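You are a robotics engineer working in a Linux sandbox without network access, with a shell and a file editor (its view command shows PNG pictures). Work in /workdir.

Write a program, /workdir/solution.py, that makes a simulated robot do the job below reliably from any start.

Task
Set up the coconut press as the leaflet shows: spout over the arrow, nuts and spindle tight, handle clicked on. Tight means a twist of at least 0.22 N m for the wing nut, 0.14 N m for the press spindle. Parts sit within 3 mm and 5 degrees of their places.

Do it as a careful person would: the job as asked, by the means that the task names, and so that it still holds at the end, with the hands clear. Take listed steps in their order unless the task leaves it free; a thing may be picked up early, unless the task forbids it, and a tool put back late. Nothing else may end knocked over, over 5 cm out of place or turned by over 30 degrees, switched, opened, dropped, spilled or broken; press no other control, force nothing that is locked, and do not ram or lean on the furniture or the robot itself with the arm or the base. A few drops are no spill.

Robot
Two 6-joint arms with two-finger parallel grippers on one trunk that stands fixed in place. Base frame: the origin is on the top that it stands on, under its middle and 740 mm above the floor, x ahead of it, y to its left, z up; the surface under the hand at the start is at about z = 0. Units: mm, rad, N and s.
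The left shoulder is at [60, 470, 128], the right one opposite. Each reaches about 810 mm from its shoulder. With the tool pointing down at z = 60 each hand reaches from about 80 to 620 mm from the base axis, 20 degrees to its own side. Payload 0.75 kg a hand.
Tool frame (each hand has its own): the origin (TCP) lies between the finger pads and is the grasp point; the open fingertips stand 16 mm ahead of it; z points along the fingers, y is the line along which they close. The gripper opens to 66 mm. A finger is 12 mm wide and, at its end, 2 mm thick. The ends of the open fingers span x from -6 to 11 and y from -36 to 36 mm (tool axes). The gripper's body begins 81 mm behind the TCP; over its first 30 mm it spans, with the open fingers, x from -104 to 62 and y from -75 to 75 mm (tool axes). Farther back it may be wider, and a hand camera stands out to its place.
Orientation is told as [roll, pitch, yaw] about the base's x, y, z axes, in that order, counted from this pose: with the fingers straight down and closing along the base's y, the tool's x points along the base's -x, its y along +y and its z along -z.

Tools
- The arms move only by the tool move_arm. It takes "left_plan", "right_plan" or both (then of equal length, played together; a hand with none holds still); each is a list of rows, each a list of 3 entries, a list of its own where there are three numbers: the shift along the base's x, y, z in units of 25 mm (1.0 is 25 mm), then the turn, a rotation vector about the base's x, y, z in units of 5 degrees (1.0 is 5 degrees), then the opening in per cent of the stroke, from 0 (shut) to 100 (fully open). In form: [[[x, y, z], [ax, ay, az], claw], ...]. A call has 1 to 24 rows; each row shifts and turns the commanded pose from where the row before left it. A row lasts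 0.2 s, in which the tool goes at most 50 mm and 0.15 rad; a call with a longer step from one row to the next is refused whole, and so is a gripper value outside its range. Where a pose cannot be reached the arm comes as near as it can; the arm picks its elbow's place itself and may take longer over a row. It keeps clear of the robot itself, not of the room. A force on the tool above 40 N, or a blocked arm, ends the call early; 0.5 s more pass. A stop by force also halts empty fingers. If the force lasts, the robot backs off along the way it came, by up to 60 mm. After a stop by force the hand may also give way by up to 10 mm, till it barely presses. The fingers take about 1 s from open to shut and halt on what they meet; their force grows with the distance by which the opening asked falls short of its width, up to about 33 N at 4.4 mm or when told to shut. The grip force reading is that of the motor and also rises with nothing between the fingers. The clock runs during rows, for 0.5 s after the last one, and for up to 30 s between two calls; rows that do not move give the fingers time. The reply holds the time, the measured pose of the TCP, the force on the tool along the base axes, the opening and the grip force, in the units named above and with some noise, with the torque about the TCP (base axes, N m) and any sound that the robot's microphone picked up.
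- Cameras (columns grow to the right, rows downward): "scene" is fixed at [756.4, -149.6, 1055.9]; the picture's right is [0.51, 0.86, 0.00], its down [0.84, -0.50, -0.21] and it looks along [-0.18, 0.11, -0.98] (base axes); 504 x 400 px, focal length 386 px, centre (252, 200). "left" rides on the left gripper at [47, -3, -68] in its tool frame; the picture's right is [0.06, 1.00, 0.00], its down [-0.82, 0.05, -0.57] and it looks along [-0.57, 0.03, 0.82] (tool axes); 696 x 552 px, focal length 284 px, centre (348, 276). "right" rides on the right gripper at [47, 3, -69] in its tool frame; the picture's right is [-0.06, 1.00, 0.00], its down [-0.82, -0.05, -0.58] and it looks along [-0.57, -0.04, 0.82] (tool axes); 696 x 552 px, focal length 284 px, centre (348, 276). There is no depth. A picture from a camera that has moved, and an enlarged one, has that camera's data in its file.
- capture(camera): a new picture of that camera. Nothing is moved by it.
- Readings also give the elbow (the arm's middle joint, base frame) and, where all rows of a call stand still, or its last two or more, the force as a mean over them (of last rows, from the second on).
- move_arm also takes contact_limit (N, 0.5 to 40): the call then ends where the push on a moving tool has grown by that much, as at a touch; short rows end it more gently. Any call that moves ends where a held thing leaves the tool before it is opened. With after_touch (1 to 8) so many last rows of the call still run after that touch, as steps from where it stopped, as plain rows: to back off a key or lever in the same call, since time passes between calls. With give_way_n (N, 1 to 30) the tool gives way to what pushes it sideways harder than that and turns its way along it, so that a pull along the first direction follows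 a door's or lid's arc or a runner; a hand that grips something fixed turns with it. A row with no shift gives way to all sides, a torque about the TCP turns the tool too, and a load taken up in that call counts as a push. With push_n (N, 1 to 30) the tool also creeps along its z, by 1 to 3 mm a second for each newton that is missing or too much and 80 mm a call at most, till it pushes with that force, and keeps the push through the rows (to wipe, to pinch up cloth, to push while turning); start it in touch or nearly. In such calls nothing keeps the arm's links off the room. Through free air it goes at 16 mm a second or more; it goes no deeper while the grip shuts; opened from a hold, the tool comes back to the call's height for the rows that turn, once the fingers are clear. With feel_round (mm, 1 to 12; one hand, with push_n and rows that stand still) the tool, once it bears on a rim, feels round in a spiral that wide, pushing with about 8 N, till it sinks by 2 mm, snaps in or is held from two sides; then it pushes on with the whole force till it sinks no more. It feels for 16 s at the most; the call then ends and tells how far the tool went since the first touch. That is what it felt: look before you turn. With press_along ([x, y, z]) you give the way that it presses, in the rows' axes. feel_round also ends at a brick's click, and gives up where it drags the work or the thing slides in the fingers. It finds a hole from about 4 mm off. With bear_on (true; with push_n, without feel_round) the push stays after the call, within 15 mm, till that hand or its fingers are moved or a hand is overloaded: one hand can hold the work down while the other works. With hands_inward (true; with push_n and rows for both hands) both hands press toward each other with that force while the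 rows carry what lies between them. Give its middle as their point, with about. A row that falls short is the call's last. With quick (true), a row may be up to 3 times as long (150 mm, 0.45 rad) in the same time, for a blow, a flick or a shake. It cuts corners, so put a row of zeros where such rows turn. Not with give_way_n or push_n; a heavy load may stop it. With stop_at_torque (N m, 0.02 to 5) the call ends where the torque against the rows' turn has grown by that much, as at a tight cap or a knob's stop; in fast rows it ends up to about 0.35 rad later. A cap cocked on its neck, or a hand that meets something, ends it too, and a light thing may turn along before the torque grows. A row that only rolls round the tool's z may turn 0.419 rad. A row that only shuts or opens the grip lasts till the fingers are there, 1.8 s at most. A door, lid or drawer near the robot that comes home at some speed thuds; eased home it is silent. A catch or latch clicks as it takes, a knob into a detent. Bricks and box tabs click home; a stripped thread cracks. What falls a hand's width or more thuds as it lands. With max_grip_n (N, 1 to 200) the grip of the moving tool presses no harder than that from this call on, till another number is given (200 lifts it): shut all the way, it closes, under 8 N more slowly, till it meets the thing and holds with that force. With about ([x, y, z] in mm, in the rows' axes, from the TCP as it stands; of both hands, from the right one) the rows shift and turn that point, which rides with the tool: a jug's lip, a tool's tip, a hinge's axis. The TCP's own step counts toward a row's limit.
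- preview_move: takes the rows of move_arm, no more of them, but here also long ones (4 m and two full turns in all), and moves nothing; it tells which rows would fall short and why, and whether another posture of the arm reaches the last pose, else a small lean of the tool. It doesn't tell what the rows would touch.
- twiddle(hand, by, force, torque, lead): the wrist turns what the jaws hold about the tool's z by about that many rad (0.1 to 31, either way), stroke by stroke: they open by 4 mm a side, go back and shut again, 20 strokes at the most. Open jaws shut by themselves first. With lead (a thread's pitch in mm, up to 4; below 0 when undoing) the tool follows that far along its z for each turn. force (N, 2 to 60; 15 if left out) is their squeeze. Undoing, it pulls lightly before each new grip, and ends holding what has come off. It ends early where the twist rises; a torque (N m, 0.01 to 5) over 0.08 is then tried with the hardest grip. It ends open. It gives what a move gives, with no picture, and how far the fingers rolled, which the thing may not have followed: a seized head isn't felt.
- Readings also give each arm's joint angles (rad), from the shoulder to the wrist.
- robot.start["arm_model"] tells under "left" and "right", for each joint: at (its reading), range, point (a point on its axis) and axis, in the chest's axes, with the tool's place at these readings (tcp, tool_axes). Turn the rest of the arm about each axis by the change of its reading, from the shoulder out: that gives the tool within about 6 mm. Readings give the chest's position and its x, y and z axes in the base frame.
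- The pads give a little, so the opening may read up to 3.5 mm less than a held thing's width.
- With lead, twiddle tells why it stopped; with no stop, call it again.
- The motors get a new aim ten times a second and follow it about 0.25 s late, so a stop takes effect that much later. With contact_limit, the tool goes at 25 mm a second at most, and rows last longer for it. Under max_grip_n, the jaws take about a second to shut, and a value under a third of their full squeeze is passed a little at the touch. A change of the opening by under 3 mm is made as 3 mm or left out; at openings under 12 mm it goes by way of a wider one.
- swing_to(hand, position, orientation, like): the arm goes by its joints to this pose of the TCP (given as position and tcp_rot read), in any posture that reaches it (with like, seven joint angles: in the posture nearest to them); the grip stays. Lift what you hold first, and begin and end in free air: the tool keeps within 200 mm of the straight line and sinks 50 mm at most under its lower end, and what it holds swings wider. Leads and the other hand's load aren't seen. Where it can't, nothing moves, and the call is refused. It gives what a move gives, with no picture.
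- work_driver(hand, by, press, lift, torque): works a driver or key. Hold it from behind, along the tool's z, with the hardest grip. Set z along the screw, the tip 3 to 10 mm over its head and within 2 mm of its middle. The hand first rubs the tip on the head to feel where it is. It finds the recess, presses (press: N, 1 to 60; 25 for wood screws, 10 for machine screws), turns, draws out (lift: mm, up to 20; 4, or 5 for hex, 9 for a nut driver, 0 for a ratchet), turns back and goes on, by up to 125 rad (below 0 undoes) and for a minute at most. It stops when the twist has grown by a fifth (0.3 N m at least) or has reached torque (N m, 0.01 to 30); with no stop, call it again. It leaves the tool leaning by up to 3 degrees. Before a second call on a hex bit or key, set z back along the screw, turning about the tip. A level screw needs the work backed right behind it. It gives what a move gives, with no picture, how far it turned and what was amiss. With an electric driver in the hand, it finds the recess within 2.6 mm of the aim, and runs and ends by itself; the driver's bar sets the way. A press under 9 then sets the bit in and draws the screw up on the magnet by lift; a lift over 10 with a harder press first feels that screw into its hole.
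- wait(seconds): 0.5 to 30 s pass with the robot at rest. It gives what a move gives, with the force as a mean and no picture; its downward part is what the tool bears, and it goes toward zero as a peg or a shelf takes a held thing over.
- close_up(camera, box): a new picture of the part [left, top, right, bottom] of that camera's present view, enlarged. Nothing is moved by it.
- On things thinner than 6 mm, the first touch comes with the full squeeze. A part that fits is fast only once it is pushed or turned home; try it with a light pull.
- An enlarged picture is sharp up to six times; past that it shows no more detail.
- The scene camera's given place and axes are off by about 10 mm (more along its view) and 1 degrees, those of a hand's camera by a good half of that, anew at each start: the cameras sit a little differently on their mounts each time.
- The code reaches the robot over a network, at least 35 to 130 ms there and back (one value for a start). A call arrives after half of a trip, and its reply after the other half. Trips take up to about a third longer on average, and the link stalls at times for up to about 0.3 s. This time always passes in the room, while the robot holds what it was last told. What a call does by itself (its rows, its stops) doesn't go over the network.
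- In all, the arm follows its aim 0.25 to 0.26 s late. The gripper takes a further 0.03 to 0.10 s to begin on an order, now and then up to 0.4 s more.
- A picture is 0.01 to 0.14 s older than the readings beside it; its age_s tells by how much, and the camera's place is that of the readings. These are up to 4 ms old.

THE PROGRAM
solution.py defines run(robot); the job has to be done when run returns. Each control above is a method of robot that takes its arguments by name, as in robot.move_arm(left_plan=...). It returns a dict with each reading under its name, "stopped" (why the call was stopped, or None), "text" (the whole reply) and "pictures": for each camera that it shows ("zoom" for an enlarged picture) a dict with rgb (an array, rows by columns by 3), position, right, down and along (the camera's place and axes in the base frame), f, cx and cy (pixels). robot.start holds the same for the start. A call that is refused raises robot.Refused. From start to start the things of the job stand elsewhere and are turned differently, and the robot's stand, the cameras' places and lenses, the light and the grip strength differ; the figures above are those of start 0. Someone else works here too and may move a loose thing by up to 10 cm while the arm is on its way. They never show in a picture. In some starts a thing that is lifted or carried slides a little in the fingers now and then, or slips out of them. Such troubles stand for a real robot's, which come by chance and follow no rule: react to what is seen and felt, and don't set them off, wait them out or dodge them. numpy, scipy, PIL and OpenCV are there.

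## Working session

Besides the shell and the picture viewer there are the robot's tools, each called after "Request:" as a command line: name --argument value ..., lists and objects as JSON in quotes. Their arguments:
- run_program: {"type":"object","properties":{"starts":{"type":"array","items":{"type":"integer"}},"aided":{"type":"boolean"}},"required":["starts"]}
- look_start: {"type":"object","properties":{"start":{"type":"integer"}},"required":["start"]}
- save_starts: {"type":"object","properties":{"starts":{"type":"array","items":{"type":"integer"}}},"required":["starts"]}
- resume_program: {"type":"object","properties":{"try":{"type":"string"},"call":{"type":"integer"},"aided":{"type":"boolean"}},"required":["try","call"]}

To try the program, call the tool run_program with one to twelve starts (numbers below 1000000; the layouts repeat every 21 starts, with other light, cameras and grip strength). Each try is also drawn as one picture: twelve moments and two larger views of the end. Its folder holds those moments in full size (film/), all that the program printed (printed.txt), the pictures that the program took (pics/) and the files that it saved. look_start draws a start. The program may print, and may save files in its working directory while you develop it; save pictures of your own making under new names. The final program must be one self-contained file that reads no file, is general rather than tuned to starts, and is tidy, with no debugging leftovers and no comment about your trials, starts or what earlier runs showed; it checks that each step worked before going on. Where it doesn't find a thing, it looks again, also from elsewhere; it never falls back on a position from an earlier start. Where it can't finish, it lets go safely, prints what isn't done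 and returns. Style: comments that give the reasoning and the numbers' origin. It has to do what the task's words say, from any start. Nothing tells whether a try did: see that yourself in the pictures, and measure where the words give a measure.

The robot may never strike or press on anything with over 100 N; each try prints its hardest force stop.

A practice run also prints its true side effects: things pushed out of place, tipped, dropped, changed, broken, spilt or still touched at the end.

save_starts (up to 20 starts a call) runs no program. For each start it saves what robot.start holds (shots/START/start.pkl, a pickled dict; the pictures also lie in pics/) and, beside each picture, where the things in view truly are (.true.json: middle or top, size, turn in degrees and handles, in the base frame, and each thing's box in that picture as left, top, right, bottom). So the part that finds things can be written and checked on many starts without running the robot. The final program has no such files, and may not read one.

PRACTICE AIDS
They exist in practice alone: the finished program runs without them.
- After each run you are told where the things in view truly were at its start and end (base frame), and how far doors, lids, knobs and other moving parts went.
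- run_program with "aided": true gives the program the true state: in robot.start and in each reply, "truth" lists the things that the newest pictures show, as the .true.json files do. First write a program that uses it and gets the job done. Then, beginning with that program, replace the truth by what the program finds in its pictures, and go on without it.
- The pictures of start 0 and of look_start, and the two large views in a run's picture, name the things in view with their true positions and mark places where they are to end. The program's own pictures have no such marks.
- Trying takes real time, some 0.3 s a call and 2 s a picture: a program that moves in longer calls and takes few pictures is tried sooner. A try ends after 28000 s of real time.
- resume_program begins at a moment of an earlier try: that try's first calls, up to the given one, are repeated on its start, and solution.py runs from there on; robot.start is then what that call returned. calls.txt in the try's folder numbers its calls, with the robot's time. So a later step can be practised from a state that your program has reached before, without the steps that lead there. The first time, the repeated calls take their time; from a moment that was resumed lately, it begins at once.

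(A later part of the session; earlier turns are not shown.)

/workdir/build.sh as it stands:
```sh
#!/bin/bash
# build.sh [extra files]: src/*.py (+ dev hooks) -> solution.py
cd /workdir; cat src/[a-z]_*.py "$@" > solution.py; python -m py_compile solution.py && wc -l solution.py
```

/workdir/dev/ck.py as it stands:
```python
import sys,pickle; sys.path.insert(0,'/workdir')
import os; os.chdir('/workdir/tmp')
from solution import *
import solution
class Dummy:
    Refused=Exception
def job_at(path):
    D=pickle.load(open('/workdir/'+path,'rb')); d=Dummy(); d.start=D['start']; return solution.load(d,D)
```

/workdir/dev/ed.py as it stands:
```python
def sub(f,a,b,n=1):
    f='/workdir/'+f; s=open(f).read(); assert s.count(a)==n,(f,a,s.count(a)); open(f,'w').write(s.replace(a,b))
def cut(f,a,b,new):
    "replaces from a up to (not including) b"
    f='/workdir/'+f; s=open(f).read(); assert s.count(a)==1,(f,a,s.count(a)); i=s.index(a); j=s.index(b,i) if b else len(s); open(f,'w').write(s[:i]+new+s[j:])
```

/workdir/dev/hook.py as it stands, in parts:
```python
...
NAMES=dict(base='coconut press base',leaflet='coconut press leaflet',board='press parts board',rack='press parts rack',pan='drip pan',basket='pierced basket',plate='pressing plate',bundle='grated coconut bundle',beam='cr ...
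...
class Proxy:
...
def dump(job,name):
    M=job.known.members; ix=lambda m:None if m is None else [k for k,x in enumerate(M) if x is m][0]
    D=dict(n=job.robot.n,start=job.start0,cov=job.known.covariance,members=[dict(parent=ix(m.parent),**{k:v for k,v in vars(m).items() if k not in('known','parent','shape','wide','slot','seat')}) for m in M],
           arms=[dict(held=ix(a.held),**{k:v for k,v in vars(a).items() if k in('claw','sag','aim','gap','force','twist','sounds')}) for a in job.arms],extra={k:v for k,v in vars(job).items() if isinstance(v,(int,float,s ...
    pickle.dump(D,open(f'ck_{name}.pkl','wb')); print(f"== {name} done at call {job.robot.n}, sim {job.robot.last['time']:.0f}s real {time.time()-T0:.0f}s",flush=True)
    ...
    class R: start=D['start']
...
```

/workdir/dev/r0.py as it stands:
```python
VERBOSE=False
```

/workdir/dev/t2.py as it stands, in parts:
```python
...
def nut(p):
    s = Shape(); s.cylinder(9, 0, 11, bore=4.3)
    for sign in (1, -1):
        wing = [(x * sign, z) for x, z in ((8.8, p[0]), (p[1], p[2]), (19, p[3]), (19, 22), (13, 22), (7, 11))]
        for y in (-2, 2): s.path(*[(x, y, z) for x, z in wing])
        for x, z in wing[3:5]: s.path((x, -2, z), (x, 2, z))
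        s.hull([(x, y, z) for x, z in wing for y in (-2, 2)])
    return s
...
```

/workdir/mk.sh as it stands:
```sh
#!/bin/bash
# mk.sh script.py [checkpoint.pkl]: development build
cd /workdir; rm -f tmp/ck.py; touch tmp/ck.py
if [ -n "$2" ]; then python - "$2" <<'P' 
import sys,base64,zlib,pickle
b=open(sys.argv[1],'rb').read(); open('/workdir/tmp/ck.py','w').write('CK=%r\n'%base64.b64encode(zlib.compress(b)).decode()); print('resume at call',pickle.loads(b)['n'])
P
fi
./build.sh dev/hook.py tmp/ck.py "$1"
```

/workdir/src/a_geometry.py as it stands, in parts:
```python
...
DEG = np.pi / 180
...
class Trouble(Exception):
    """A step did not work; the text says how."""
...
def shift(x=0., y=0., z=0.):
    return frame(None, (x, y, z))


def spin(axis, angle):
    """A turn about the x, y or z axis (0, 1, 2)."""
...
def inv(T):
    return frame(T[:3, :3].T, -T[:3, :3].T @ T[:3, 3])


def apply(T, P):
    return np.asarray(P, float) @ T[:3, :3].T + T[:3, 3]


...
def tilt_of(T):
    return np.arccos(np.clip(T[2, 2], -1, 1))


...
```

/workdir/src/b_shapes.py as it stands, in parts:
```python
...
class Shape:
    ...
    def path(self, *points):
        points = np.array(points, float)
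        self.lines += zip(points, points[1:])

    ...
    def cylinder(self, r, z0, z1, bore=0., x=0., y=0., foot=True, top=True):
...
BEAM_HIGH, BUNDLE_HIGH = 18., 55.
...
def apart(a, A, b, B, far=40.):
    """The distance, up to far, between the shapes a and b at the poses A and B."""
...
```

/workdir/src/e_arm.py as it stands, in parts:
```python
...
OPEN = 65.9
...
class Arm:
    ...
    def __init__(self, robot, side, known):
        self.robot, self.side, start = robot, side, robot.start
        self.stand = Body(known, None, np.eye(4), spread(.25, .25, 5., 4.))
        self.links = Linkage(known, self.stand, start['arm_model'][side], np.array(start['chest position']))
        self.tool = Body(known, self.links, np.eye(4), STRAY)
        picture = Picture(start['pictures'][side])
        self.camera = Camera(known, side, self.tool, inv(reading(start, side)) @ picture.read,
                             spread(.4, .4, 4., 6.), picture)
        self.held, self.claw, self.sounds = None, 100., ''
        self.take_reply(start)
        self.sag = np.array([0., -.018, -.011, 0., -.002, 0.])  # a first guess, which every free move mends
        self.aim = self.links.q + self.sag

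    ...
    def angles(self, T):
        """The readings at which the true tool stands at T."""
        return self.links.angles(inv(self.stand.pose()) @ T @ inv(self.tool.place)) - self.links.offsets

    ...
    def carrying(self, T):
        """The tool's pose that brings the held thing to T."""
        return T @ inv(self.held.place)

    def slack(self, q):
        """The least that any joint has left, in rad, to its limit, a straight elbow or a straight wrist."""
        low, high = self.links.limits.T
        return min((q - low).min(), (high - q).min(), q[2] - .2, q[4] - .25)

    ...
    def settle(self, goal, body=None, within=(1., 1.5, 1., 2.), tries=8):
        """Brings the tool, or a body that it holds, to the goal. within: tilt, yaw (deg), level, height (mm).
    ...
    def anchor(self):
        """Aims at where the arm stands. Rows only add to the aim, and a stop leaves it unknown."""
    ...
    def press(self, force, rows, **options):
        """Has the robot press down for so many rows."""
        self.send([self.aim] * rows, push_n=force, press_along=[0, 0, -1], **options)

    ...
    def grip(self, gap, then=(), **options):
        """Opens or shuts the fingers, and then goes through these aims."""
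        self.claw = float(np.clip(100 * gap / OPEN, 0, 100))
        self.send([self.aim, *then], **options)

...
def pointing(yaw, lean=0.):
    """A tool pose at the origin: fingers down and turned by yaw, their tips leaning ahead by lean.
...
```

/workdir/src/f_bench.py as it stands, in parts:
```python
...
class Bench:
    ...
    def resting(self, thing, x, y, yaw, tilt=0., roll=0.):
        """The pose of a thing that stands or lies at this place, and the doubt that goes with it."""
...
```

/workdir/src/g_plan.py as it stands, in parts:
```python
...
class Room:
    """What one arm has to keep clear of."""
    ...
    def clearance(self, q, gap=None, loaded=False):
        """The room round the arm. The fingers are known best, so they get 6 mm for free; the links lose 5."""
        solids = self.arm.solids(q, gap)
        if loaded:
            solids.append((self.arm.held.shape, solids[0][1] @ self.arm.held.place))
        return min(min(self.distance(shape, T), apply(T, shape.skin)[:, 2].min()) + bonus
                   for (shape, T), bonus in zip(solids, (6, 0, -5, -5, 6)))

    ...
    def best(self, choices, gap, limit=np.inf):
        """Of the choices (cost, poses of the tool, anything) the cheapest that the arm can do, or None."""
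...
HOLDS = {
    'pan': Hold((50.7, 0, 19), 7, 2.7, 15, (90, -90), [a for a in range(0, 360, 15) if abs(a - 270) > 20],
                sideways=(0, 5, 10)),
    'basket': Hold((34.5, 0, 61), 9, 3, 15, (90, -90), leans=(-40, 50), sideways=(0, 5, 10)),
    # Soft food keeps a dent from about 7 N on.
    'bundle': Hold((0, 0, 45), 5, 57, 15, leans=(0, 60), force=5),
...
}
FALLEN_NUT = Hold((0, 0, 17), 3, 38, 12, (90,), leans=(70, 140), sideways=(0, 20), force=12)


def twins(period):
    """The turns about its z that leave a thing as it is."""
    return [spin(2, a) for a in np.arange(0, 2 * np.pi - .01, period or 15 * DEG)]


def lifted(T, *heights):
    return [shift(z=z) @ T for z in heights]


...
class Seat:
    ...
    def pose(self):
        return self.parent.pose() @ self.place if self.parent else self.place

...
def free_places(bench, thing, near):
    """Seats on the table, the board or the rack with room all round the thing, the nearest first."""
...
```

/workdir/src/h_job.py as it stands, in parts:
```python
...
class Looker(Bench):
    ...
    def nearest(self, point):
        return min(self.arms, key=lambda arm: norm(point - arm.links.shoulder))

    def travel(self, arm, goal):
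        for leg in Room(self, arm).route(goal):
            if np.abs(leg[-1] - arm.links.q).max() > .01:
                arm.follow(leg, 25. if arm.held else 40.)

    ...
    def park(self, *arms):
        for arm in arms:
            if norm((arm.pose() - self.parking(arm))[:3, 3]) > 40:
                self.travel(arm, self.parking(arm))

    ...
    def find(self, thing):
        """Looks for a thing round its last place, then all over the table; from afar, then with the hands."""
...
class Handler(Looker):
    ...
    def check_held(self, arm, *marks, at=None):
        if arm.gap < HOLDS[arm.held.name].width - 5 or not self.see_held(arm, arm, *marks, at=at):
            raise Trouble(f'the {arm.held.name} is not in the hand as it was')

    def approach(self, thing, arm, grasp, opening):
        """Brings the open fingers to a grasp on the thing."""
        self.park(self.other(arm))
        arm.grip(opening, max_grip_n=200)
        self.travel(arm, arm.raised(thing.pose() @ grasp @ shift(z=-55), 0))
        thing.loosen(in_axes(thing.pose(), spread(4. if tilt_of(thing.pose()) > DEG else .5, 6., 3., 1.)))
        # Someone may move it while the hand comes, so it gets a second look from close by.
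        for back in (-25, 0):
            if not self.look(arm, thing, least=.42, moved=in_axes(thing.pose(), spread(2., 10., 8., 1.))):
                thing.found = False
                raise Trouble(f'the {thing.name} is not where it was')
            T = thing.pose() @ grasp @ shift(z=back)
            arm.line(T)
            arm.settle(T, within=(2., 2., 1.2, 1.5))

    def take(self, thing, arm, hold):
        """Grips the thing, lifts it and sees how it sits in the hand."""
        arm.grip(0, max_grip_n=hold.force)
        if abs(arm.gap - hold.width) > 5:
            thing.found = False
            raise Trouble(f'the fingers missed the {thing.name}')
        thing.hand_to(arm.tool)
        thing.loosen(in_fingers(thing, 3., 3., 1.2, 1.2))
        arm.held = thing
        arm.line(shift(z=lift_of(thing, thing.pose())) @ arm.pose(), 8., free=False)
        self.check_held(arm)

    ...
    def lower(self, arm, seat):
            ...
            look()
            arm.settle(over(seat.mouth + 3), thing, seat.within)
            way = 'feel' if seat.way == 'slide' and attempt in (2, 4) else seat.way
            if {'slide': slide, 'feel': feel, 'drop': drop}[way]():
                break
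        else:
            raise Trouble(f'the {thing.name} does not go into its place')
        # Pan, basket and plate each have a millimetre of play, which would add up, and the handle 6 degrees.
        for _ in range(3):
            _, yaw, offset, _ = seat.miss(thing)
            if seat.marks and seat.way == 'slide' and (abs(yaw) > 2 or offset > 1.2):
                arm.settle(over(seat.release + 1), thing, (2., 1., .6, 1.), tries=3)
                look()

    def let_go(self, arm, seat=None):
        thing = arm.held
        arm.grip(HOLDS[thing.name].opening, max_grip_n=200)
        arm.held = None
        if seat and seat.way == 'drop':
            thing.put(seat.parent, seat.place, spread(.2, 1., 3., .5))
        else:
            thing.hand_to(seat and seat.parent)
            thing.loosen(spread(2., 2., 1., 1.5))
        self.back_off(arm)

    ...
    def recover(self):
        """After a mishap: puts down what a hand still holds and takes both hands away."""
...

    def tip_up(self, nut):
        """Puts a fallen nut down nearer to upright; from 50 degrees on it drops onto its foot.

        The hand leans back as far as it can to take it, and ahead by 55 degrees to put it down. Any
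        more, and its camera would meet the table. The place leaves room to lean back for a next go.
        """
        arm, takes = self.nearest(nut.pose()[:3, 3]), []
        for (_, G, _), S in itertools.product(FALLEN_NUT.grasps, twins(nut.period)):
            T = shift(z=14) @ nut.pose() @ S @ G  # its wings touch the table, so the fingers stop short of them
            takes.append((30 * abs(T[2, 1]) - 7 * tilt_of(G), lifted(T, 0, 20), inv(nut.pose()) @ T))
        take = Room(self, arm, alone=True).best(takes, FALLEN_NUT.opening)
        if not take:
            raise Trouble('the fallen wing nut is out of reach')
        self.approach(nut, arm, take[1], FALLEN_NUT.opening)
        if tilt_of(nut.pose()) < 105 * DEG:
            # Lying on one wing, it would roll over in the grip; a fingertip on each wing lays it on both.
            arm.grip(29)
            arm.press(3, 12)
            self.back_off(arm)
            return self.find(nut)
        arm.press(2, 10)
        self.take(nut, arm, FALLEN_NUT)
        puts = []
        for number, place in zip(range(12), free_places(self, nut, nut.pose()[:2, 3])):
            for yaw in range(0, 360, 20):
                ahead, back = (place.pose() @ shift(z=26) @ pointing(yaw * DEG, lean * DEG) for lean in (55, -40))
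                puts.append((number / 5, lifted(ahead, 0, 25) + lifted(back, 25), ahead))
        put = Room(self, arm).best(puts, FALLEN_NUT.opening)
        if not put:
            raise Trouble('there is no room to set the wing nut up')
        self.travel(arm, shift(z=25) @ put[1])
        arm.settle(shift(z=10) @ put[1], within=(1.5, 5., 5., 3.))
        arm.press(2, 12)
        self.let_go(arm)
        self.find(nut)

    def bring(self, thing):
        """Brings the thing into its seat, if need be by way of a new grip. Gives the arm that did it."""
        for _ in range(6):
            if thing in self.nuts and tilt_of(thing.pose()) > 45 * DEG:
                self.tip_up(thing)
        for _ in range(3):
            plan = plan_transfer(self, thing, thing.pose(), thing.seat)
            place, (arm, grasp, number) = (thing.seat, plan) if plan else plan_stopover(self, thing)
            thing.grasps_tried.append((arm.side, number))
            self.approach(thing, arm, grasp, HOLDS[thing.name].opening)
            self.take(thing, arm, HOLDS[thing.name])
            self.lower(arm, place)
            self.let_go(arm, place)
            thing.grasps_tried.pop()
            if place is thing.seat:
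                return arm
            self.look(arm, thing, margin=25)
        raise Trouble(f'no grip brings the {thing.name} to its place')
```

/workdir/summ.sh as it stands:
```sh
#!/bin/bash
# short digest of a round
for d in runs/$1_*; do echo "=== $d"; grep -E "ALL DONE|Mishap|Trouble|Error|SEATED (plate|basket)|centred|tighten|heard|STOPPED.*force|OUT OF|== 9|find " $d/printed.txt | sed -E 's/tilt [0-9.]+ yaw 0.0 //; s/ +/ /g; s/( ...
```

```bash
cd /workdir && cp -r src tmp/src_057 && cat > tmp/e.py <<'E'
import sys; sys.path.insert(0,'dev')
from ed import *
cut('src/h_job.py','    def tip_up(self, nut):','    def bring(self, thing):','''    def tip_up(self, nut):
        """Takes a fallen nut by the faces of its hub and puts it down so steeply that it drops onto its foot."""
        def grasp(yaw, dip, turn, lean=0):
            """The tool on a hub at the origin, whose axis points to yaw and dip below level."""
            return spin(2, yaw) @ spin(1, dip) @ pointing(turn * DEG, lean * DEG) @ shift(-4, 0, -13)

        lying, takes = nut.pose(), []
        arm, hub = self.nearest(lying[:3, 3]), shift(*apply(lying, (0, 0, HUB_HIGH / 2)))
        for turn, lean in itertools.product((-90, 90), range(-30, 31, 10)):
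            # With all of its dip the lower finger would meet the table.
            T = hub @ grasp(np.arctan2(lying[1, 2], lying[0, 2]), (tilt_of(lying) - np.pi / 2) / 2, turn, lean)
            takes.append((abs(lean) / 10, lifted(T, 0, 20), (inv(lying) @ T, turn)))
        take = Room(self, arm, {nut: None}, alone=True).best(takes, 26)
        if not take:
            raise Trouble('the fallen wing nut is out of reach')
        on_nut, turn = take[1]
        self.approach(nut, arm, on_nut, 26)
        self.take(nut, arm, HUB_HIGH)
        # It rights itself from 48 degrees on; this leaves it at 38, and the hand 10 mm over the table.
        poses = [(number / 5, place.pose() @ shift(z=18) @ grasp(yaw * DEG, -52 * DEG, turn))
                 for number, place in zip(range(12), free_places(self, nut, lying[:2, 3])) for yaw in range(0, 360, 20)]
        put = Room(self, arm).best([(cost, lifted(T, -6, 15), T) for cost, T in poses], 20)
        if not put:
            raise Trouble('there is no room to set the wing nut up')
        self.travel(arm, shift(z=15) @ put[1])
        arm.settle(put[1], within=(1.5, 5., 5., 3.))
        arm.press(2, 10)
        self.let_go(arm)
        self.find(nut)

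''')
cut('src/g_plan.py','FALLEN_NUT =','\n\ndef twins','')
sub('src/h_job.py','def take(self, thing, arm, hold):','def take(self, thing, arm, width):')
sub('src/h_job.py','''        arm.grip(0, max_grip_n=hold.force)
        if abs(arm.gap - hold.width) > 5:
''','''        arm.opening = arm.gap
        arm.grip(0, max_grip_n=HOLDS[thing.name].force)
        if abs(arm.gap - width) > 5:
''')
sub('src/h_job.py','''        arm.held = thing
''','''        arm.held, arm.width = thing, width
''')
sub('src/h_job.py','self.take(thing, arm, HOLDS[thing.name])','self.take(thing, arm, HOLDS[thing.name].width)')
sub('src/h_job.py','arm.gap < HOLDS[arm.held.name].width - 5','arm.gap < arm.width - 5')
sub('src/h_job.py','arm.grip(HOLDS[thing.name].opening, max_grip_n=200)','arm.grip(arm.opening, max_grip_n=200)')
sub('src/e_arm.py',"""        self.held, self.claw, self.sounds = None, 100., ''
""","""        self.held, self.width, self.opening = None, 0., OPEN  # a thing, its width in the grip, the gap that frees it
        self.claw, self.sounds = 100., ''
""")
sub('src/h_job.py','''        for _ in range(6):
            if thing in self.nuts''','''        for _ in range(3):
            if thing in self.nuts''')
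sub('dev/hook.py',"'claw','sag',","'claw','width','opening','sag',")
sub('dev/r18.py',"(68,88)","(68,80)")
E
python tmp/e.py; grep -n "def nut_shape" -A16 src/b_shapes.py; grep -n "^[A-Z_, ]* = " src/b_shapes.py; sed -n '/^HOLDS/,/def twins/p' src/g_plan.py | tail -6
```

```text
204:def nut_shape():
205-    s = Shape()
206-    s.cylinder(9, 0, 11, bore=4.3)
207-    for sign in (1, -1):
208-        wing = [(x * sign, z) for x, z in ((8.8, 2.5), (15, 5), (19, 12), (19, 22), (13, 22), (7, 11))]
209-        for y in (-2, 2):
210-            s.path(*[(x, y, z) for x, z in wing])
211-        for x, z in wing[3:5]:
212-            s.path((x, -2, z), (x, 2, z))
213-        s.hull([(x, y, z) for x, z in wing for y in (-2, 2)])
214-    return s
215-
216-
217-def spindle_shape():
218-    s = Shape()
219-    s.cylinder(6.9, 0, 33.4, top=False, foot=False)
220-    s.cylinder(8, 33.4, 56, top=False)
136:POST_X = 72.      # the posts stand this far either side of the base's middle
137:BOARD_TOP, RACK_TOP, BASE_TOP = 10., 29., 18.
138:SPINDLE_SUNK = 24.  # it stands that deep in a hole of the rack
139:SHOULDER_Z = 133.  # the beam rests on the posts' shoulders
140:STUD_TOP = 160.
141:BEAM_HIGH, BUNDLE_HIGH = 18., 55.
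142:PAN_FLOOR = 4.
283:HAND = Shape()  # in the tool frame: the rail, the bracket behind it, the camera and the wrist
288:LINK = Shape()  # the upper arm or the forearm
300:        P = apply(T, other.skin)
301:        P = P[((P > shape.bounds[0] - least) & (P < shape.bounds[1] + least)).all(1)]
    'spindle': Hold((0, 0, 66), 7, 31.5, 16, round_by=(0, 30, 60), leans=(-50, 60)),  # its collar has 12 lobes
    'handle': Hold((0, 0, 10), 5, 24, 16),
}


def twins(period):
```

```bash
cd /workdir && cat > tmp/e.py <<'E'
import sys; sys.path.insert(0,'dev')
from ed import *
sub('src/h_job.py','        arm.opening = arm.gap\n','')
sub('src/h_job.py','''        arm.grip(opening, max_grip_n=200)
''','''        arm.opening = opening
        arm.grip(opening, max_grip_n=200)
''')
sub('src/b_shapes.py','BEAM_HIGH, BUNDLE_HIGH = 18., 55.','BEAM_HIGH, BUNDLE_HIGH, HUB_HIGH = 18., 55., 11.')
sub('src/b_shapes.py','s.cylinder(9, 0, 11, bore=4.3)','s.cylinder(9, 0, HUB_HIGH, bore=4.3)')
E
python tmp/e.py; ./mk.sh dev/r18.py runs/055_start22/ck_top1.pkl
```

```text
resume at call 155
2292 solution.py
```

Request:
resume_program --try "055_start22" --call 155 --aided true

```text
start 22: the program ran to its end; ended at 369 s after 38 calls; force stops 0; side effects: none; picture: runs/058_start22/film.png
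truly, at the start (base frame, mm): coconut press base middle [530.0, 59.0, 80.0], turned 88.0 degrees; drip pan middle [599.0, -180.0, 23.0], turned 90.0 degrees; pierced basket middle [399.0, -335.0, 45.0], turned -38.0 degrees; grated coconut bundle middle [646.0, -292.0, 38.0], turned 78.0 degrees; pressing plate middle [527.0, -306.0, 28.0], turned 15.0 degrees; cross beam middle [656.0, 329.0, 41.0], turned 92.0 degrees; wing nut middle [578.0, 262.0, 40.0], turned 92.0 degrees; wing nut middle [576.0, 336.0, 40.0], turned 92.0 degrees; press spindle middle [493.0, 404.0, 49.0], turned 92.0 degrees; red press handle middle [477.0, 293.0, 37.0], turned 92.0 degrees; coconut press leaflet middle [178.0, 41.0, 133.0], turned 88.0 degrees; press parts board middle [530.0, -235.0, 5.0], turned 90.0 degrees; press parts rack middle [555.0, 346.0, 15.0], turned 92.0 degrees
truly, at the end (base frame, mm): coconut press base middle [349.0, 27.0, 80.0], turned 88.0 degrees; drip pan middle [599.0, -180.0, 23.0], turned 90.0 degrees; pierced basket middle [399.0, -335.0, 45.0], turned -38.0 degrees; grated coconut bundle middle [646.0, -292.0, 38.0], turned 78.0 degrees; pressing plate middle [527.0, -306.0, 28.0], turned 15.0 degrees; cross beam middle [656.0, 329.0, 41.0], turned 92.0 degrees; wing nut middle [578.0, 262.0, 40.0], turned 92.0 degrees; wing nut middle [376.0, 389.0, 11.0], turned 174.0 degrees; press spindle middle [493.0, 404.0, 49.0], turned 92.0 degrees; red press handle middle [477.0, 293.0, 37.0], turned 92.0 degrees; press parts rack middle [555.0, 346.0, 15.0], turned 92.0 degrees; coconut press leaflet middle [178.0, 41.0, 133.0], turned 88.0 degrees; press parts board middle [530.0, -235.0, 5.0], turned 90.0 degrees
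```

```bash
cd /workdir && cut -c1-160 runs/058_start22/printed.txt | grep -vE "sees|pressed|roll|done at|find|found" | sed 's/(\[578.0, 26..0, 40.0\], 9..0, 0), //' | head -70
```

```text
[164] take wing nut left lean 0/90 at [577.5 390.8  37.5]
   gap 10.7 33.2
TIPPED [([376.0, 389.0, 11.0], 174.0, 0)]
Traceback (most recent call last):
  File "solution.py", line 2262, in run
    try: script(job)
         ~~~~~~^^^^^
  File "solution.py", line 2286, in script
  File "solution.py", line 2273, in topple
    j.approach(t,arm,b[1],H.opening); j.take(t,arm,H); R=Room(j,arm)
                     ~^^^
TypeError: 'NoneType' object is not subscriptable
                                                                                                                                                                
```

```bash
cd /workdir && cat > dev/r18.py <<'E'
def truth_of(j,t):
    j.robot.capture(camera='scene')
    return [(x['centre'],x['yaw'],x['tilt']) for x in j.robot.truth if x['name']==NAMES[t.name]]
def topple(j,t,rng,area,z,tilts):
    H=HOLDS[t.name]; arm=j.nearest(t.pose()[:3,3])
    b=Room(j,arm,alone=True).best([(20*(1-abs(G[2,0])),lifted(t.pose()@S@G,0,20),S@G) for c,G,_ in H.grasps if abs(G[2,1])<.01 for S in twins(t.period)],H.opening)
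    j.approach(t,arm,b[1],H.opening); j.take(t,arm,H.width); R=Room(j,arm)
    for k in range(20000):
        T=shift(z=z+k/500)@j.resting(t,rng.uniform(*area[:2]),rng.uniform(*area[2:]),rng.uniform(0,6.3),(rng.uniform(*tilts)-k/1000)*DEG,rng.uniform(-.35,.35)+np.pi*rng.integers(2) if t.period==np.pi else rng.uniform(0,6.3))[0]
        q=arm.angles(arm.carrying(T))
        if arm.slack(q)>.2 and R.clearance(q,loaded=True)>z+2 and min(apart(t.shape,T,o.shape,o.pose()) for o in j.things if o not in(t,j.rack,j.board))>25: break
    else: raise Trouble('no pose')
    j.travel(arm,shift(z=20)@arm.carrying(T)); arm.settle(T,t); j.let_go(arm); j.park(arm); print('TOPPLED',truth_of(j,t))
def script(j):
    for a in j.arms: a.anchor()
    rng=np.random.default_rng(SEED)
    for n in range(9):
        t=j.nuts[n%2]
        try:
            if t.found and tilt_of(t.pose())<.7: topple(j,t,rng,(500,620,230,400),4,(68,85))
            j.find(t); dump(j,f'top{n}')
            for k in range(3):
                if tilt_of(t.pose())>.7: j.tip_up(t); print('TIPPED',truth_of(j,t))
        except Trouble as e:
            print('Mishap',e); j.recover()
SEED=4
E
./mk.sh dev/r18.py runs/043_start22/ck_0prep.pkl
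```

```text
resume at call 86
2292 solution.py
```

Request:
resume_program --try "043_start22" --call 86 --aided true

```text
start 22: the program ran to its end; ended at 1225 s after 550 calls; force stops 0; side effects: none; picture: runs/059_start22/film.png
truly, at the start (base frame, mm): coconut press base middle [530.0, 59.0, 80.0], turned 88.0 degrees; drip pan middle [599.0, -180.0, 23.0], turned 90.0 degrees; pierced basket middle [399.0, -335.0, 45.0], turned -38.0 degrees; grated coconut bundle middle [646.0, -292.0, 38.0], turned 78.0 degrees; pressing plate middle [527.0, -306.0, 28.0], turned 15.0 degrees; cross beam middle [656.0, 329.0, 41.0], turned 92.0 degrees; wing nut middle [578.0, 262.0, 40.0], turned 92.0 degrees; wing nut middle [576.0, 336.0, 40.0], turned 92.0 degrees; press spindle middle [493.0, 404.0, 49.0], turned 92.0 degrees; red press handle middle [477.0, 293.0, 37.0], turned 92.0 degrees; coconut press leaflet middle [178.0, 41.0, 133.0], turned 88.0 degrees; press parts board middle [530.0, -235.0, 5.0], turned 90.0 degrees; press parts rack middle [555.0, 346.0, 15.0], turned 92.0 degrees
truly, at the end (base frame, mm): coconut press base middle [349.0, 27.0, 80.0], turned 88.0 degrees; drip pan middle [599.0, -180.0, 23.0], turned 90.0 degrees; pierced basket middle [399.0, -335.0, 45.0], turned -38.0 degrees; grated coconut bundle middle [646.0, -292.0, 38.0], turned 78.0 degrees; pressing plate middle [527.0, -306.0, 28.0], turned 15.0 degrees; cross beam middle [656.0, 329.0, 41.0], turned 92.0 degrees; wing nut middle [532.0, 236.0, 40.0], turned -50.0 degrees; wing nut middle [380.0, 283.0, 11.0], turned 19.0 degrees; press spindle middle [493.0, 404.0, 49.0], turned 92.0 degrees; red press handle middle [477.0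, 293.0, 37.0], turned 92.0 degrees; press parts rack middle [555.0, 346.0, 15.0], turned 92.0 degrees; coconut press leaflet middle [178.0, 41.0, 133.0], turned 88.0 degrees; press parts board middle [530.0, -235.0, 5.0], turned 90.0 degrees
```

```bash
cd /workdir && cut -c1-160 runs/059_start22/printed.txt | grep -vE "sees|pressed|roll|done at|find|found|gap" | sed 's/\.0//g' | head -70
```

```text
[88] take wing nut left lean 35/0 at [576.9 334.2  29. ]
TOPPLED [([578, 262, 40], 92, 0), ([561, 356, 37], -4, 90)]
[119] take wing nut left lean 180/-90 at [562.7 366.   37.5]
TIPPED [([578, 262, 40], 92, 0), ([420, 407, 40], 29, 0)]
[151] take wing nut left lean 45/0 at [579.  260.3  29. ]
TOPPLED [([580, 321, 37], -35, 122), ([420, 407, 40], 29, 0)]
[184] take wing nut left lean -180/-74 at [586.2 327.7  42.2]
TIPPED [([542, 291, 40], -8, 0)]
[214] take wing nut left lean 60/0 at [422.1 407.   29. ]
TOPPLED [([542, 291, 40], -8, 0), ([525, 344, 37], -68, 90)]
[242] take wing nut left lean 180/-90 at [536.9 346.5  37.7]
TIPPED [([542, 291, 40], -8, 0), ([416, 449, 40], 4, 0)]
[271] take wing nut left lean 55/0 at [543.6 289.7  29. ]
TOPPLED [([557, 354, 37], -15, 90), ([416, 449, 40], 4, 0)]
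[303] take wing nut left lean 0/90 at [556.5 341.8  37.6]
   [319] STOPPED stopped in row 1 (left hand): the held thing left the tool; the commanded pose is now the measured one
Mishap the left arm was stopped in row 1 (left hand): the held thing left the tool; the commanded pose is now the measured one
[320] recover
[325] take wing nut left lean 60/0 at [419.4 448.9  29. ]
TOPPLED [([546, 361, 37], -25, 90), ([578, 335, 37], 117, 122)]
[356] take wing nut left lean 180/90 at [544.2 349.4  37.7]
TIPPED [([555, 250, 37], -65, 122), ([578, 335, 37], 117, 122)]
[385] take wing nut left lean -170/74 at [548.6 244.8  42.3]
TIPPED [([534, 236, 40], -52, 0), ([578, 335, 37], 117, 122)]
[427] take wing nut left lean 180/-74 at [571.7 329.2  42.3]
TIPPED [([534, 236, 40], -52, 0), ([415, 449, 40], 38, 0)]
[459] take wing nut left lean 55/0 at [535.8 234.5  29. ]
TOPPLED [([568, 374, 37], 38, 122), ([415, 449, 40], 38, 0)]
[491] take wing nut left lean -180/74 at [576.4 365.7  42.3]
   [503] STOPPED stopped in row 6 (left hand): the held thing left the tool; the commanded pose is now the measured one
Mishap the left arm was stopped in row 6 (left hand): the held thing left the tool; the commanded pose is now the measured one
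[504] recover
[509] take wing nut left lean 60/0 at [418.2 449.   29. ]
TOPPLED [([574, 369, 37], 38, 90), ([559, 273, 37], -25, 122)]
[535] take wing nut left lean -0/90 at [582.8 358.8  37.6]
TIPPED [([556, 249, 37], -68, 122), ([559, 273, 37], -25, 122)]
[565] take wing nut left lean -170/74 at [549.3 245.3  42.3]
TIPPED [([532, 236, 40], -50, 0), ([559, 273, 37], -25, 122)]
[607] take wing nut left lean 180/-74 at [564.6 280.3  42.4]
TIPPED [([532, 236, 40], -50, 0), ([380, 283, 11], 19, 0)]
                                                                                                                                                                
```

```bash
cd /workdir; ./mk.sh dev/r0.py; df -h /workdir | tail -1
```

```text
2266 solution.py
/dev/vda        252G  8.2G   73G  11% /
```

Request:
run_program --starts '[35,36,37,38,39,40,42,43]' --aided true

```text
start 35: the program ran to its end; ended at 1201 s after 821 calls; force stops 0; side effects: none; picture: runs/060_start35/film.png
truly, at the start (base frame, mm): coconut press base middle [519.0, 77.0, 80.0], turned 87.0 degrees; drip pan middle [604.0, -168.0, 23.0], turned 100.0 degrees; pierced basket middle [405.0, -316.0, 45.0], turned -85.0 degrees; grated coconut bundle middle [499.0, -329.0, 38.0], turned -122.0 degrees; pressing plate middle [631.0, -348.0, 28.0], turned -93.0 degrees; cross beam middle [628.0, 312.0, 41.0], turned 88.0 degrees; wing nut middle [545.0, 250.0, 40.0], turned 88.0 degrees; wing nut middle [548.0, 325.0, 40.0], turned 88.0 degrees; press spindle middle [470.0, 397.0, 49.0], turned 88.0 degrees; red press handle middle [447.0, 288.0, 37.0], turned 88.0 degrees; coconut press leaflet middle [188.0, 48.0, 133.0], turned 96.0 degrees; press parts board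 middle [533.0, -270.0, 5.0], turned 92.0 degrees
truly, at the end (base frame, mm): coconut press base middle [362.0, 22.0, 80.0], turned 97.0 degrees; drip pan middle [376.0, 24.0, 31.0], turned 97.0 degrees; pierced basket middle [362.0, 22.0, 57.0], turned -18.0 degrees; pressing plate middle [363.0, 22.0, 95.0], turned -57.0 degrees; cross beam middle [362.0, 23.0, 145.0], turned 97.0 degrees; wing nut middle [371.0, -49.0, 162.0], turned 11.0 degrees; wing nut middle [353.0, 93.0, 162.0], turned 22.0 degrees; press spindle middle [362.0, 23.0, 158.0], turned 24.0 degrees; red press handle middle [362.0, 23.0, 196.0], turned 114.0 degrees; press parts rack middle [528.0, 335.0, 15.0], turned 88.0 degrees; press parts board middle [533.0, -270.0, 5.0], turned 92.0 degrees

start 36: the program ran to its end; ended at 1375 s after 904 calls; force stops 0; side effects: none; picture: runs/060_start36/film.png
truly, at the start (base frame, mm): coconut press base middle [512.0, 75.0, 80.0], turned 96.0 degrees; drip pan middle [624.0, -151.0, 23.0], turned -112.0 degrees; pierced basket middle [407.0, -312.0, 45.0], turned 96.0 degrees; grated coconut bundle middle [466.0, -178.0, 38.0], turned 87.0 degrees; pressing plate middle [608.0, -352.0, 28.0], turned -33.0 degrees; cross beam middle [644.0, 323.0, 41.0], turned 93.0 degrees; wing nut middle [567.0, 254.0, 40.0], turned 93.0 degrees; wing nut middle [564.0, 329.0, 40.0], turned 93.0 degrees; press spindle middle [481.0, 395.0, 49.0], turned 93.0 degrees; red press handle middle [466.0, 285.0, 37.0], turned 93.0 degrees; coconut press leaflet middle [208.0, 50.0, 133.0], turned 90.0 degrees; press parts rack middle [543.0, 338.0, 15.0], turned 93.0 degrees; press parts board middle [548.0, -242.0, 5.0], turned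 87.0 degrees
truly, at the end (base frame, mm): coconut press base middle [374.0, 19.0, 80.0], turned 89.0 degrees; drip pan middle [388.0, 18.0, 31.0], turned 89.0 degrees; pierced basket middle [374.0, 20.0, 57.0], turned -156.0 degrees; grated coconut bundle middle [374.0, 20.0, 50.0], turned 69.0 degrees; pressing plate middle [374.0, 20.0, 95.0], turned 7.0 degrees; cross beam middle [374.0, 19.0, 145.0], turned 88.0 degrees; wing nut middle [373.0, -53.0, 162.0], turned 16.0 degrees; wing nut middle [376.0, 91.0, 162.0], turned 29.0 degrees; press spindle middle [374.0, 19.0, 158.0], turned -1.0 degrees; red press handle middle [374.0, 19.0, 196.0], turned 89.0 degrees; press parts rack middle [543.0, 338.0, 15.0], turned 93.0 degrees; press parts board middle [548.0, -242.0, 5.0], turned 87.0 degrees

start 37: the program ran to its end; ended at 1366 s after 887 calls; force stops 0; side effects: none; picture: runs/060_start37/film.png
truly, at the start (base frame, mm): coconut press base middle [519.0, 87.0, 80.0], turned 90.0 degrees; drip pan middle [657.0, -183.0, 23.0], turned 36.0 degrees; pierced basket middle [418.0, -281.0, 45.0], turned -60.0 degrees; grated coconut bundle middle [461.0, -188.0, 38.0], turned 87.0 degrees; pressing plate middle [567.0, -336.0, 28.0], turned -113.0 degrees; cross beam middle [652.0, 322.0, 41.0], turned 91.0 degrees; wing nut middle [573.0, 256.0, 40.0], turned 91.0 degrees; wing nut middle [572.0, 331.0, 40.0], turned 91.0 degrees; press spindle middle [491.0, 400.0, 49.0], turned 91.0 degrees; red press handle middle [473.0, 290.0, 37.0], turned 91.0 degrees; coconut press leaflet middle [196.0, 58.0, 133.0], turned 88.0 degrees; press parts board middle [542.0, -253.0, 5.0], turned 87.0 degrees
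truly, at the end (base frame, mm): coconut press base middle [363.0, 35.0, 80.0], turned 88.0 degrees; drip pan middle [378.0, 34.0, 31.0], turned 89.0 degrees; pierced basket middle [363.0, 34.0, 57.0], turned -109.0 degrees; grated coconut bundle middle [363.0, 34.0, 50.0], turned 64.0 degrees; pressing plate middle [363.0, 35.0, 95.0], turned -159.0 degrees; cross beam middle [363.0, 35.0, 145.0], turned 88.0 degrees; wing nut middle [365.0, 106.0, 162.0], turned 27.0 degrees; wing nut middle [361.0, -37.0, 162.0], turned 18.0 degrees; press spindle middle [363.0, 35.0, 158.0], turned 61.0 degrees; red press handle middle [363.0, 35.0, 196.0], turned 150.0 degrees; press parts rack middle [552.0, 341.0, 15.0], turned 91.0 degrees; press parts board middle [542.0, -253.0, 5.0], turned 87.0 degrees

start 38: the program ran to its end; ended at 1268 s after 870 calls; force stops 0; side effects: none; picture: runs/060_start38/film.png
truly, at the start (base frame, mm): coconut press base middle [513.0, 69.0, 80.0], turned 95.0 degrees; drip pan middle [662.0, -174.0, 23.0], turned 104.0 degrees; pierced basket middle [420.0, -343.0, 45.0], turned 87.0 degrees; grated coconut bundle middle [510.0, -338.0, 38.0], turned -42.0 degrees; pressing plate middle [619.0, -348.0, 28.0], turned 43.0 degrees; cross beam middle [658.0, 334.0, 41.0], turned 91.0 degrees; wing nut middle [578.0, 268.0, 40.0], turned 91.0 degrees; wing nut middle [577.0, 343.0, 40.0], turned 91.0 degrees; press spindle middle [497.0, 412.0, 49.0], turned 91.0 degrees; red press handle middle [478.0, 302.0, 37.0], turned 91.0 degrees; coconut press leaflet middle [202.0, 80.0, 133.0], turned 91.0 degrees; press parts board middle [543.0, -245.0, 5.0], turned 88.0 degrees
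truly, at the end (base frame, mm): coconut press base middle [375.0, 34.0, 80.0], turned 90.0 degrees; drip pan middle [390.0, 34.0, 31.0], turned 90.0 degrees; pierced basket middle [376.0, 34.0, 57.0], turned 39.0 degrees; grated coconut bundle middle [375.0, 36.0, 50.0], turned -41.0 degrees; pressing plate middle [375.0, 34.0, 95.0], turned -5.0 degrees; cross beam middle [376.0, 34.0, 145.0], turned 90.0 degrees; wing nut middle [375.0, 106.0, 162.0], turned 34.0 degrees; wing nut middle [376.0, -38.0, 162.0], turned 0.0 degrees; press spindle middle [376.0, 34.0, 158.0], turned 29.0 degrees; red press handle middle [376.0, 34.0, 196.0], turned 119.0 degrees; press parts rack middle [557.0, 353.0, 15.0], turned 91.0 degrees; press parts board middle [543.0, -245.0, 5.0], turned 88.0 degrees

start 39: the program ran to its end; ended at 1197 s after 838 calls; force stops 0; side effects: none; picture: runs/060_start39/film.png
truly, at the start (base frame, mm): coconut press base middle [509.0, 55.0, 80.0], turned 85.0 degrees; drip pan middle [549.0, -157.0, 23.0], turned -18.0 degrees; pierced basket middle [469.0, -301.0, 45.0], turned -16.0 degrees; grated coconut bundle middle [347.0, -306.0, 28.0], turned -167.0 degrees; pressing plate middle [562.0, -339.0, 28.0], turned 96.0 degrees; cross beam middle [642.0, 287.0, 41.0], turned 89.0 degrees; wing nut middle [560.0, 223.0, 40.0], turned 89.0 degrees; wing nut middle [562.0, 298.0, 40.0], turned 89.0 degrees; press spindle middle [483.0, 370.0, 49.0], turned 89.0 degrees; red press handle middle [461.0, 260.0, 37.0], turned 89.0 degrees; coconut press leaflet middle [187.0, 49.0, 133.0], turned 87.0 degrees; press parts rack middle [542.0, 309.0, 15.0], turned 89.0 degrees
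truly, at the end (base frame, mm): coconut press base middle [356.0, 23.0, 80.0], turned 89.0 degrees; drip pan middle [371.0, 23.0, 31.0], turned 88.0 degrees; pierced basket middle [356.0, 24.0, 57.0], turned 91.0 degrees; grated coconut bundle middle [357.0, 23.0, 50.0], turned 159.0 degrees; pressing plate middle [355.0, 23.0, 95.0], turned 152.0 degrees; cross beam middle [356.0, 23.0, 145.0], turned 88.0 degrees; wing nut middle [358.0, 95.0, 162.0], turned 33.0 degrees; wing nut middle [354.0, -49.0, 162.0], turned 3.0 degrees; press spindle middle [356.0, 23.0, 158.0], turned 44.0 degrees; red press handle middle [356.0, 23.0, 196.0], turned 132.0 degrees; press parts rack middle [542.0, 309.0, 15.0], turned 89.0 degrees; press parts board middle [530.0, -235.0, 5.0], turned 90.0 degrees

start 40: the program ran to its end; ended at 1223 s after 867 calls; force stops 0; side effects: none; picture: runs/060_start40/film.png
truly, at the start (base frame, mm): coconut press base middle [515.0, 67.0, 80.0], turned 96.0 degrees; drip pan middle [637.0, -161.0, 23.0], turned -153.0 degrees; pierced basket middle [382.0, -298.0, 45.0], turned -133.0 degrees; grated coconut bundle middle [517.0, -184.0, 38.0], turned -88.0 degrees; pressing plate middle [593.0, -318.0, 28.0], turned -104.0 degrees; cross beam middle [654.0, 304.0, 41.0], turned 88.0 degrees; wing nut middle [571.0, 242.0, 40.0], turned 88.0 degrees; wing nut middle [574.0, 317.0, 40.0], turned 88.0 degrees; press spindle middle [497.0, 390.0, 49.0], turned 88.0 degrees; red press handle middle [473.0, 281.0, 37.0], turned 88.0 degrees; coconut press leaflet middle [185.0, 39.0, 133.0], turned 95.0 degrees; press parts board middle [530.0, -235.0, 5.0], turned 90.0 degrees
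truly, at the end (base frame, mm): coconut press base middle [356.0, 30.0, 80.0], turned 94.0 degrees; drip pan middle [370.0, 32.0, 31.0], turned 96.0 degrees; pierced basket middle [355.0, 30.0, 57.0], turned -115.0 degrees; pressing plate middle [356.0, 30.0, 95.0], turned -57.0 degrees; cross beam middle [355.0, 31.0, 145.0], turned 94.0 degrees; wing nut middle [351.0, 102.0, 162.0], turned 22.0 degrees; wing nut middle [361.0, -42.0, 162.0], turned 9.0 degrees; press spindle middle [355.0, 31.0, 158.0], turned 36.0 degrees; red press handle middle [355.0, 31.0, 196.0], turned 125.0 degrees; press parts rack middle [555.0, 328.0, 15.0], turned 88.0 degrees; press parts board middle [530.0, -235.0, 5.0], turned 90.0 degrees

start 42: the program ran to its end; ended at 1239 s after 813 calls; force stops 0; side effects: none; picture: runs/060_start42/film.png
truly, at the start (base frame, mm): coconut press base middle [500.0, 50.0, 80.0], turned 90.0 degrees; drip pan middle [614.0, -185.0, 23.0], turned 90.0 degrees; pierced basket middle [363.0, -310.0, 40.0], turned 53.0 degrees; grated coconut bundle middle [635.0, -81.0, 28.0], turned 158.0 degrees; pressing plate middle [571.0, -330.0, 28.0], turned -142.0 degrees; cross beam middle [639.0, 299.0, 41.0], turned 84.0 degrees; wing nut middle [553.0, 243.0, 40.0], turned 84.0 degrees; wing nut middle [561.0, 318.0, 40.0], turned 84.0 degrees; press spindle middle [489.0, 396.0, 49.0], turned 84.0 degrees; red press handle middle [457.0, 289.0, 37.0], turned 84.0 degrees; coconut press leaflet middle [186.0, 49.0, 133.0], turned 89.0 degrees; press parts board middle [544.0, -240.0, 5.0], turned 90.0 degrees; press parts rack middle [542.0, 330.0, 15.0], turned 84.0 degrees
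truly, at the end (base frame, mm): coconut press base middle [358.0, 24.0, 80.0], turned 90.0 degrees; drip pan middle [374.0, 25.0, 31.0], turned 90.0 degrees; pierced basket middle [359.0, 24.0, 57.0], turned 98.0 degrees; grated coconut bundle middle [358.0, 24.0, 50.0], turned 146.0 degrees; pressing plate middle [359.0, 23.0, 95.0], turned -102.0 degrees; cross beam middle [358.0, 24.0, 145.0], turned 90.0 degrees; wing nut middle [358.0, -48.0, 162.0], turned 4.0 degrees; wing nut middle [358.0, 96.0, 162.0], turned 19.0 degrees; press spindle middle [358.0, 24.0, 158.0], turned 91.0 degrees; red press handle middle [358.0, 24.0, 196.0], turned 91.0 degrees; press parts rack middle [542.0, 330.0, 15.0], turned 84.0 degrees; press parts board middle [544.0, -240.0, 5.0], turned 90.0 degrees

start 43: the program ran to its end; ended at 1231 s after 823 calls; force stops 0; side effects: none; picture: runs/060_start43/film.png
truly, at the start (base frame, mm): coconut press base middle [530.0, 59.0, 80.0], turned 88.0 degrees; drip pan middle [599.0, -180.0, 23.0], turned 90.0 degrees; pierced basket middle [399.0, -335.0, 45.0], turned -38.0 degrees; grated coconut bundle middle [646.0, -292.0, 38.0], turned 78.0 degrees; pressing plate middle [527.0, -306.0, 28.0], turned 15.0 degrees; cross beam middle [656.0, 329.0, 41.0], turned 92.0 degrees; wing nut middle [578.0, 262.0, 40.0], turned 92.0 degrees; wing nut middle [576.0, 336.0, 40.0], turned 92.0 degrees; press spindle middle [493.0, 404.0, 49.0], turned 92.0 degrees; red press handle middle [477.0, 293.0, 37.0], turned 92.0 degrees; coconut press leaflet middle [178.0, 41.0, 133.0], turned 88.0 degrees; press parts board middle [530.0, -235.0, 5.0], turned 90.0 degrees
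truly, at the end (base frame, mm): coconut press base middle [349.0, 33.0, 80.0], turned 88.0 degrees; drip pan middle [364.0, 32.0, 31.0], turned 88.0 degrees; pierced basket middle [349.0, 33.0, 57.0], turned 67.0 degrees; pressing plate middle [349.0, 33.0, 95.0], turned -49.0 degrees; cross beam middle [349.0, 33.0, 145.0], turned 89.0 degrees; wing nut middle [351.0, 105.0, 162.0], turned 30.0 degrees; wing nut middle [347.0, -39.0, 162.0], turned 19.0 degrees; press spindle middle [349.0, 33.0, 158.0], turned 34.0 degrees; red press handle middle [349.0, 33.0, 196.0], turned 124.0 degrees; press parts rack middle [555.0, 346.0, 15.0], turned 92.0 degrees; press parts board middle [530.0, -235.0, 5.0], turned 90.0 degrees
```

```bash
cd /workdir && ./summ.sh 060
```

```text
=== runs/060_start35
 [156] SEATED basket off 0.6 h -0.3 xy [ 0.5 -0.1] TRUE rel [ 0. 1. 57.] yaw -115.0 tilt 0
 centred off 1.2 h -0.1 xy [1.1 0.3] TRUE rel [ 0. 1. 50.] yaw -212.0 tilt 0
Mishap: the plate is not where it was.
[248] find plate
 [302] SEATED plate off 0.8 h 0.1 xy [-0.4 -0.7] TRUE rel [ 1. 0. 95.] yaw -154.0 tilt 0
 [462] tighten drag 0.08: .. 0.36/24.5 0.38/24.5 0.48/24.5 -> True lean 1
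 [591] tighten drag 0.08: .. 0.37/24.8 0.40/24.8 0.50/25.1 -> True lean 0
 [748] tighten drag 0.06: .. 0.26/9.6 0.29/9.6 0.33/9.6 -> True lean 5
 [814] heard: snap
== 9handle done at call 816, sim 1191s real 1646s
ALL DONE
=== runs/060_start36
 [210] SEATED basket off 0.7 h -0.3 xy [0.3 0.6] TRUE rel [ 0. 0. 57.] yaw -245.0 tilt 0
 centred off 0.8 h 0.2 xy [0.3 0.8] TRUE rel [ 0. 1. 50.] yaw -20.0 tilt 0
 [339] SEATED plate off 1.1 h -0.1 xy [ 1.1 -0. ] TRUE rel [ 0. 1. 95.] yaw -82.0 tilt 0
 [502] tighten drag 0.10: .. 0.39/25.2 0.42/25.3 0.50/25.7 -> True lean 0
 [625] tighten drag 0.09: .. 0.15/24.2 0.40/24.4 0.47/24.4 -> True lean 0
 [820] tighten drag 0.09: .. 0.25/30.5 0.32/30.5 0.37/30.6 -> True lean 4
 [897] heard: snap
== 9handle done at call 899, sim 1363s real 1834s
ALL DONE
=== runs/060_start37
 [203] SEATED basket off 0.5 h -0.3 xy [-0.4 0.4] TRUE rel [ 0. -1. 57.] yaw -197.0 tilt 0
Mishap: the right arm was stopped in row 1 (right hand): the held thing left the tool; the commanded pose is now the measured one.
[222] find bundle
Mishap: the bundle is not where it was.
[238] find bundle
 centred off 0.8 h 0.1 xy [-0.4 0.7] TRUE rel [ 0. -1. 50.] yaw -24.0 tilt 0
 [376] SEATED plate off 0.5 h -0.5 xy [ 0.5 -0.7] TRUE rel [ 0. 0. 95.] yaw -247.0 tilt 0
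 [532] tighten drag 0.08: .. 0.31/24.6 0.37/24.9 0.43/25.2 -> True lean 1
 [644] tighten drag 0.09: .. 0.07/24.1 0.15/24.1 0.50/24.9 -> True lean 0
 [809] tighten drag 0.08: .. 0.34/9.5 0.32/9.5 0.52/9.5 -> True lean 0
 [881] heard: snap
== 9handle done at call 883, sim 1357s real 1792s
ALL DONE
=== runs/060_start38
 [198] SEATED basket off 1.0 h -0.2 xy [ 0.4 -0.8] TRUE rel [ 1. 1. 57.] yaw -51.0 tilt 0
 centred off 0.6 h -0.0 xy [0.1 0.6] TRUE rel [ 0. 2. 50.] yaw -131.0 tilt 0
Mishap: the plate is not where it was.
[289] find plate
 [334] SEATED plate off 0.2 h 0.3 xy [-0.2 -0. ] TRUE rel [ 0. 0. 95.] yaw -95.0 tilt 0
 [506] tighten drag 0.09: .. 0.40/24.2 0.43/24.2 0.47/24.2 -> True lean 1
 [625] tighten drag 0.07: .. 0.09/24.1 0.33/24.2 0.47/24.2 -> True lean 0
 [798] tighten drag 0.08: .. 0.31/9.5 0.31/9.5 0.39/9.5 -> True lean 4
 [863] heard: snap
== 9handle done at call 865, sim 1258s real 1717s
ALL DONE
=== runs/060_start39
 [181] SEATED basket off 0.6 h 0.2 xy [-0.3 -0.4] TRUE rel [ 1. 0. 57.] yaw 2.0 tilt 0
 centred off 1.0 h 0.1 xy [-0.6 -0.8] TRUE rel [ 1. 0. 50.] yaw 71.0 tilt 0
 [313] SEATED plate off 0.6 h 0.7 xy [-0.1 0.6] TRUE rel [-1. 0. 95.] yaw 63.0 tilt 0
 [460] tighten drag 0.09: .. 0.29/24.6 0.36/25.0 0.43/25.0 -> True lean 1
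 [595] tighten drag 0.09: .. 0.11/24.2 0.43/24.6 0.47/24.7 -> True lean 0
 [764] tighten drag 0.04: .. 0.30/9.5 0.29/9.5 0.30/9.5 -> True lean 0
 [832] heard: snap
== 9handle done at call 834, sim 1188s real 1684s
ALL DONE
=== runs/060_start40
 [213] SEATED basket off 0.2 h 0.0 xy [0.1 0.3] TRUE rel [ 0. 0. 57.] yaw -208.0 tilt 0
 centred off 0.5 h 0.2 xy [-0.5 -0.3] TRUE rel [ 1. 1. 50.] yaw -178.0 tilt 0
 [330] SEATED plate off 0.7 h 0.0 xy [-0. -0.6] TRUE rel [ 0. 0. 95.] yaw -151.0 tilt 0
 [498] tighten drag 0.08: 0.05/23.8 0.03/23.8 0.04/23.8 0.04/23.8 0.04/23.8 0.03/23.8 0.03/24.1 0.28/24.6 [509] STOPPED stopped in row 1 (right hand):
 [614] tighten drag 0.08: .. 0.36/24.9 0.39/24.9 0.50/24.9 -> True lean 1
 [795] tighten drag 0.09: .. 0.30/9.6 0.32/9.6 0.46/9.6 -> True lean 0
 [861] heard: snap
== 9handle done at call 863, sim 1215s real 1647s
ALL DONE
=== runs/060_start42
Mishap: the right arm was stopped in row 11 (right hand): the held thing left the tool; the commanded pose is now the measured one.
[104] find pan
 [199] SEATED basket off 0.9 h -0.3 xy [ 0.1 -0.7] TRUE rel [ 1. 0. 57.] yaw 8.0 tilt 0
 centred off 0.7 h 0.1 xy [-0.6 -0.4] TRUE rel [-1. -1. 50.] yaw 55.0 tilt 0
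 [272] SEATED plate off 0.9 h 0.2 xy [-1. -0.3] TRUE rel [ 1. -1. 95.] yaw -192.0 tilt 0
 [439] tighten drag 0.07: .. 0.31/24.6 0.40/24.6 0.43/24.6 -> True lean 1
 [561] tighten drag 0.07: .. 0.06/24.0 0.20/24.3 0.45/24.3 -> True lean 0
 [745] tighten drag 0.07: .. 0.30/9.5 0.32/9.5 0.48/9.5 -> True lean 0
 [806] heard: snap
== 9handle done at call 808, sim 1227s real 1649s
ALL DONE
=== runs/060_start43
 [175] SEATED basket off 0.6 h -0.4 xy [0.4 0. ] TRUE rel [ 0. 0. 57.] yaw -21.0 tilt 0
Mishap: the bundle is not where it was.
[189] find bundle
 centred off 0.9 h 0.1 xy [0.2 0.9] TRUE rel [-1. 0. 50.] yaw 13.0 tilt 0
 [304] SEATED plate off 0.5 h -0.2 xy [ 0.2 -0.5] TRUE rel [ 0. 0. 95.] yaw -137.0 tilt 0
 [462] tighten drag 0.10: .. 0.29/24.2 0.35/24.2 0.45/24.2 -> True lean 1
 [595] tighten drag 0.10: .. 0.41/24.9 0.43/25.1 0.48/25.3 -> True lean 1
 [760] tighten drag 0.06: .. 0.24/9.5 0.27/9.5 0.34/9.5 -> True lean 0
 [816] heard: snap
== 9handle done at call 818, sim 1221s real 1685s
ALL DONE
```

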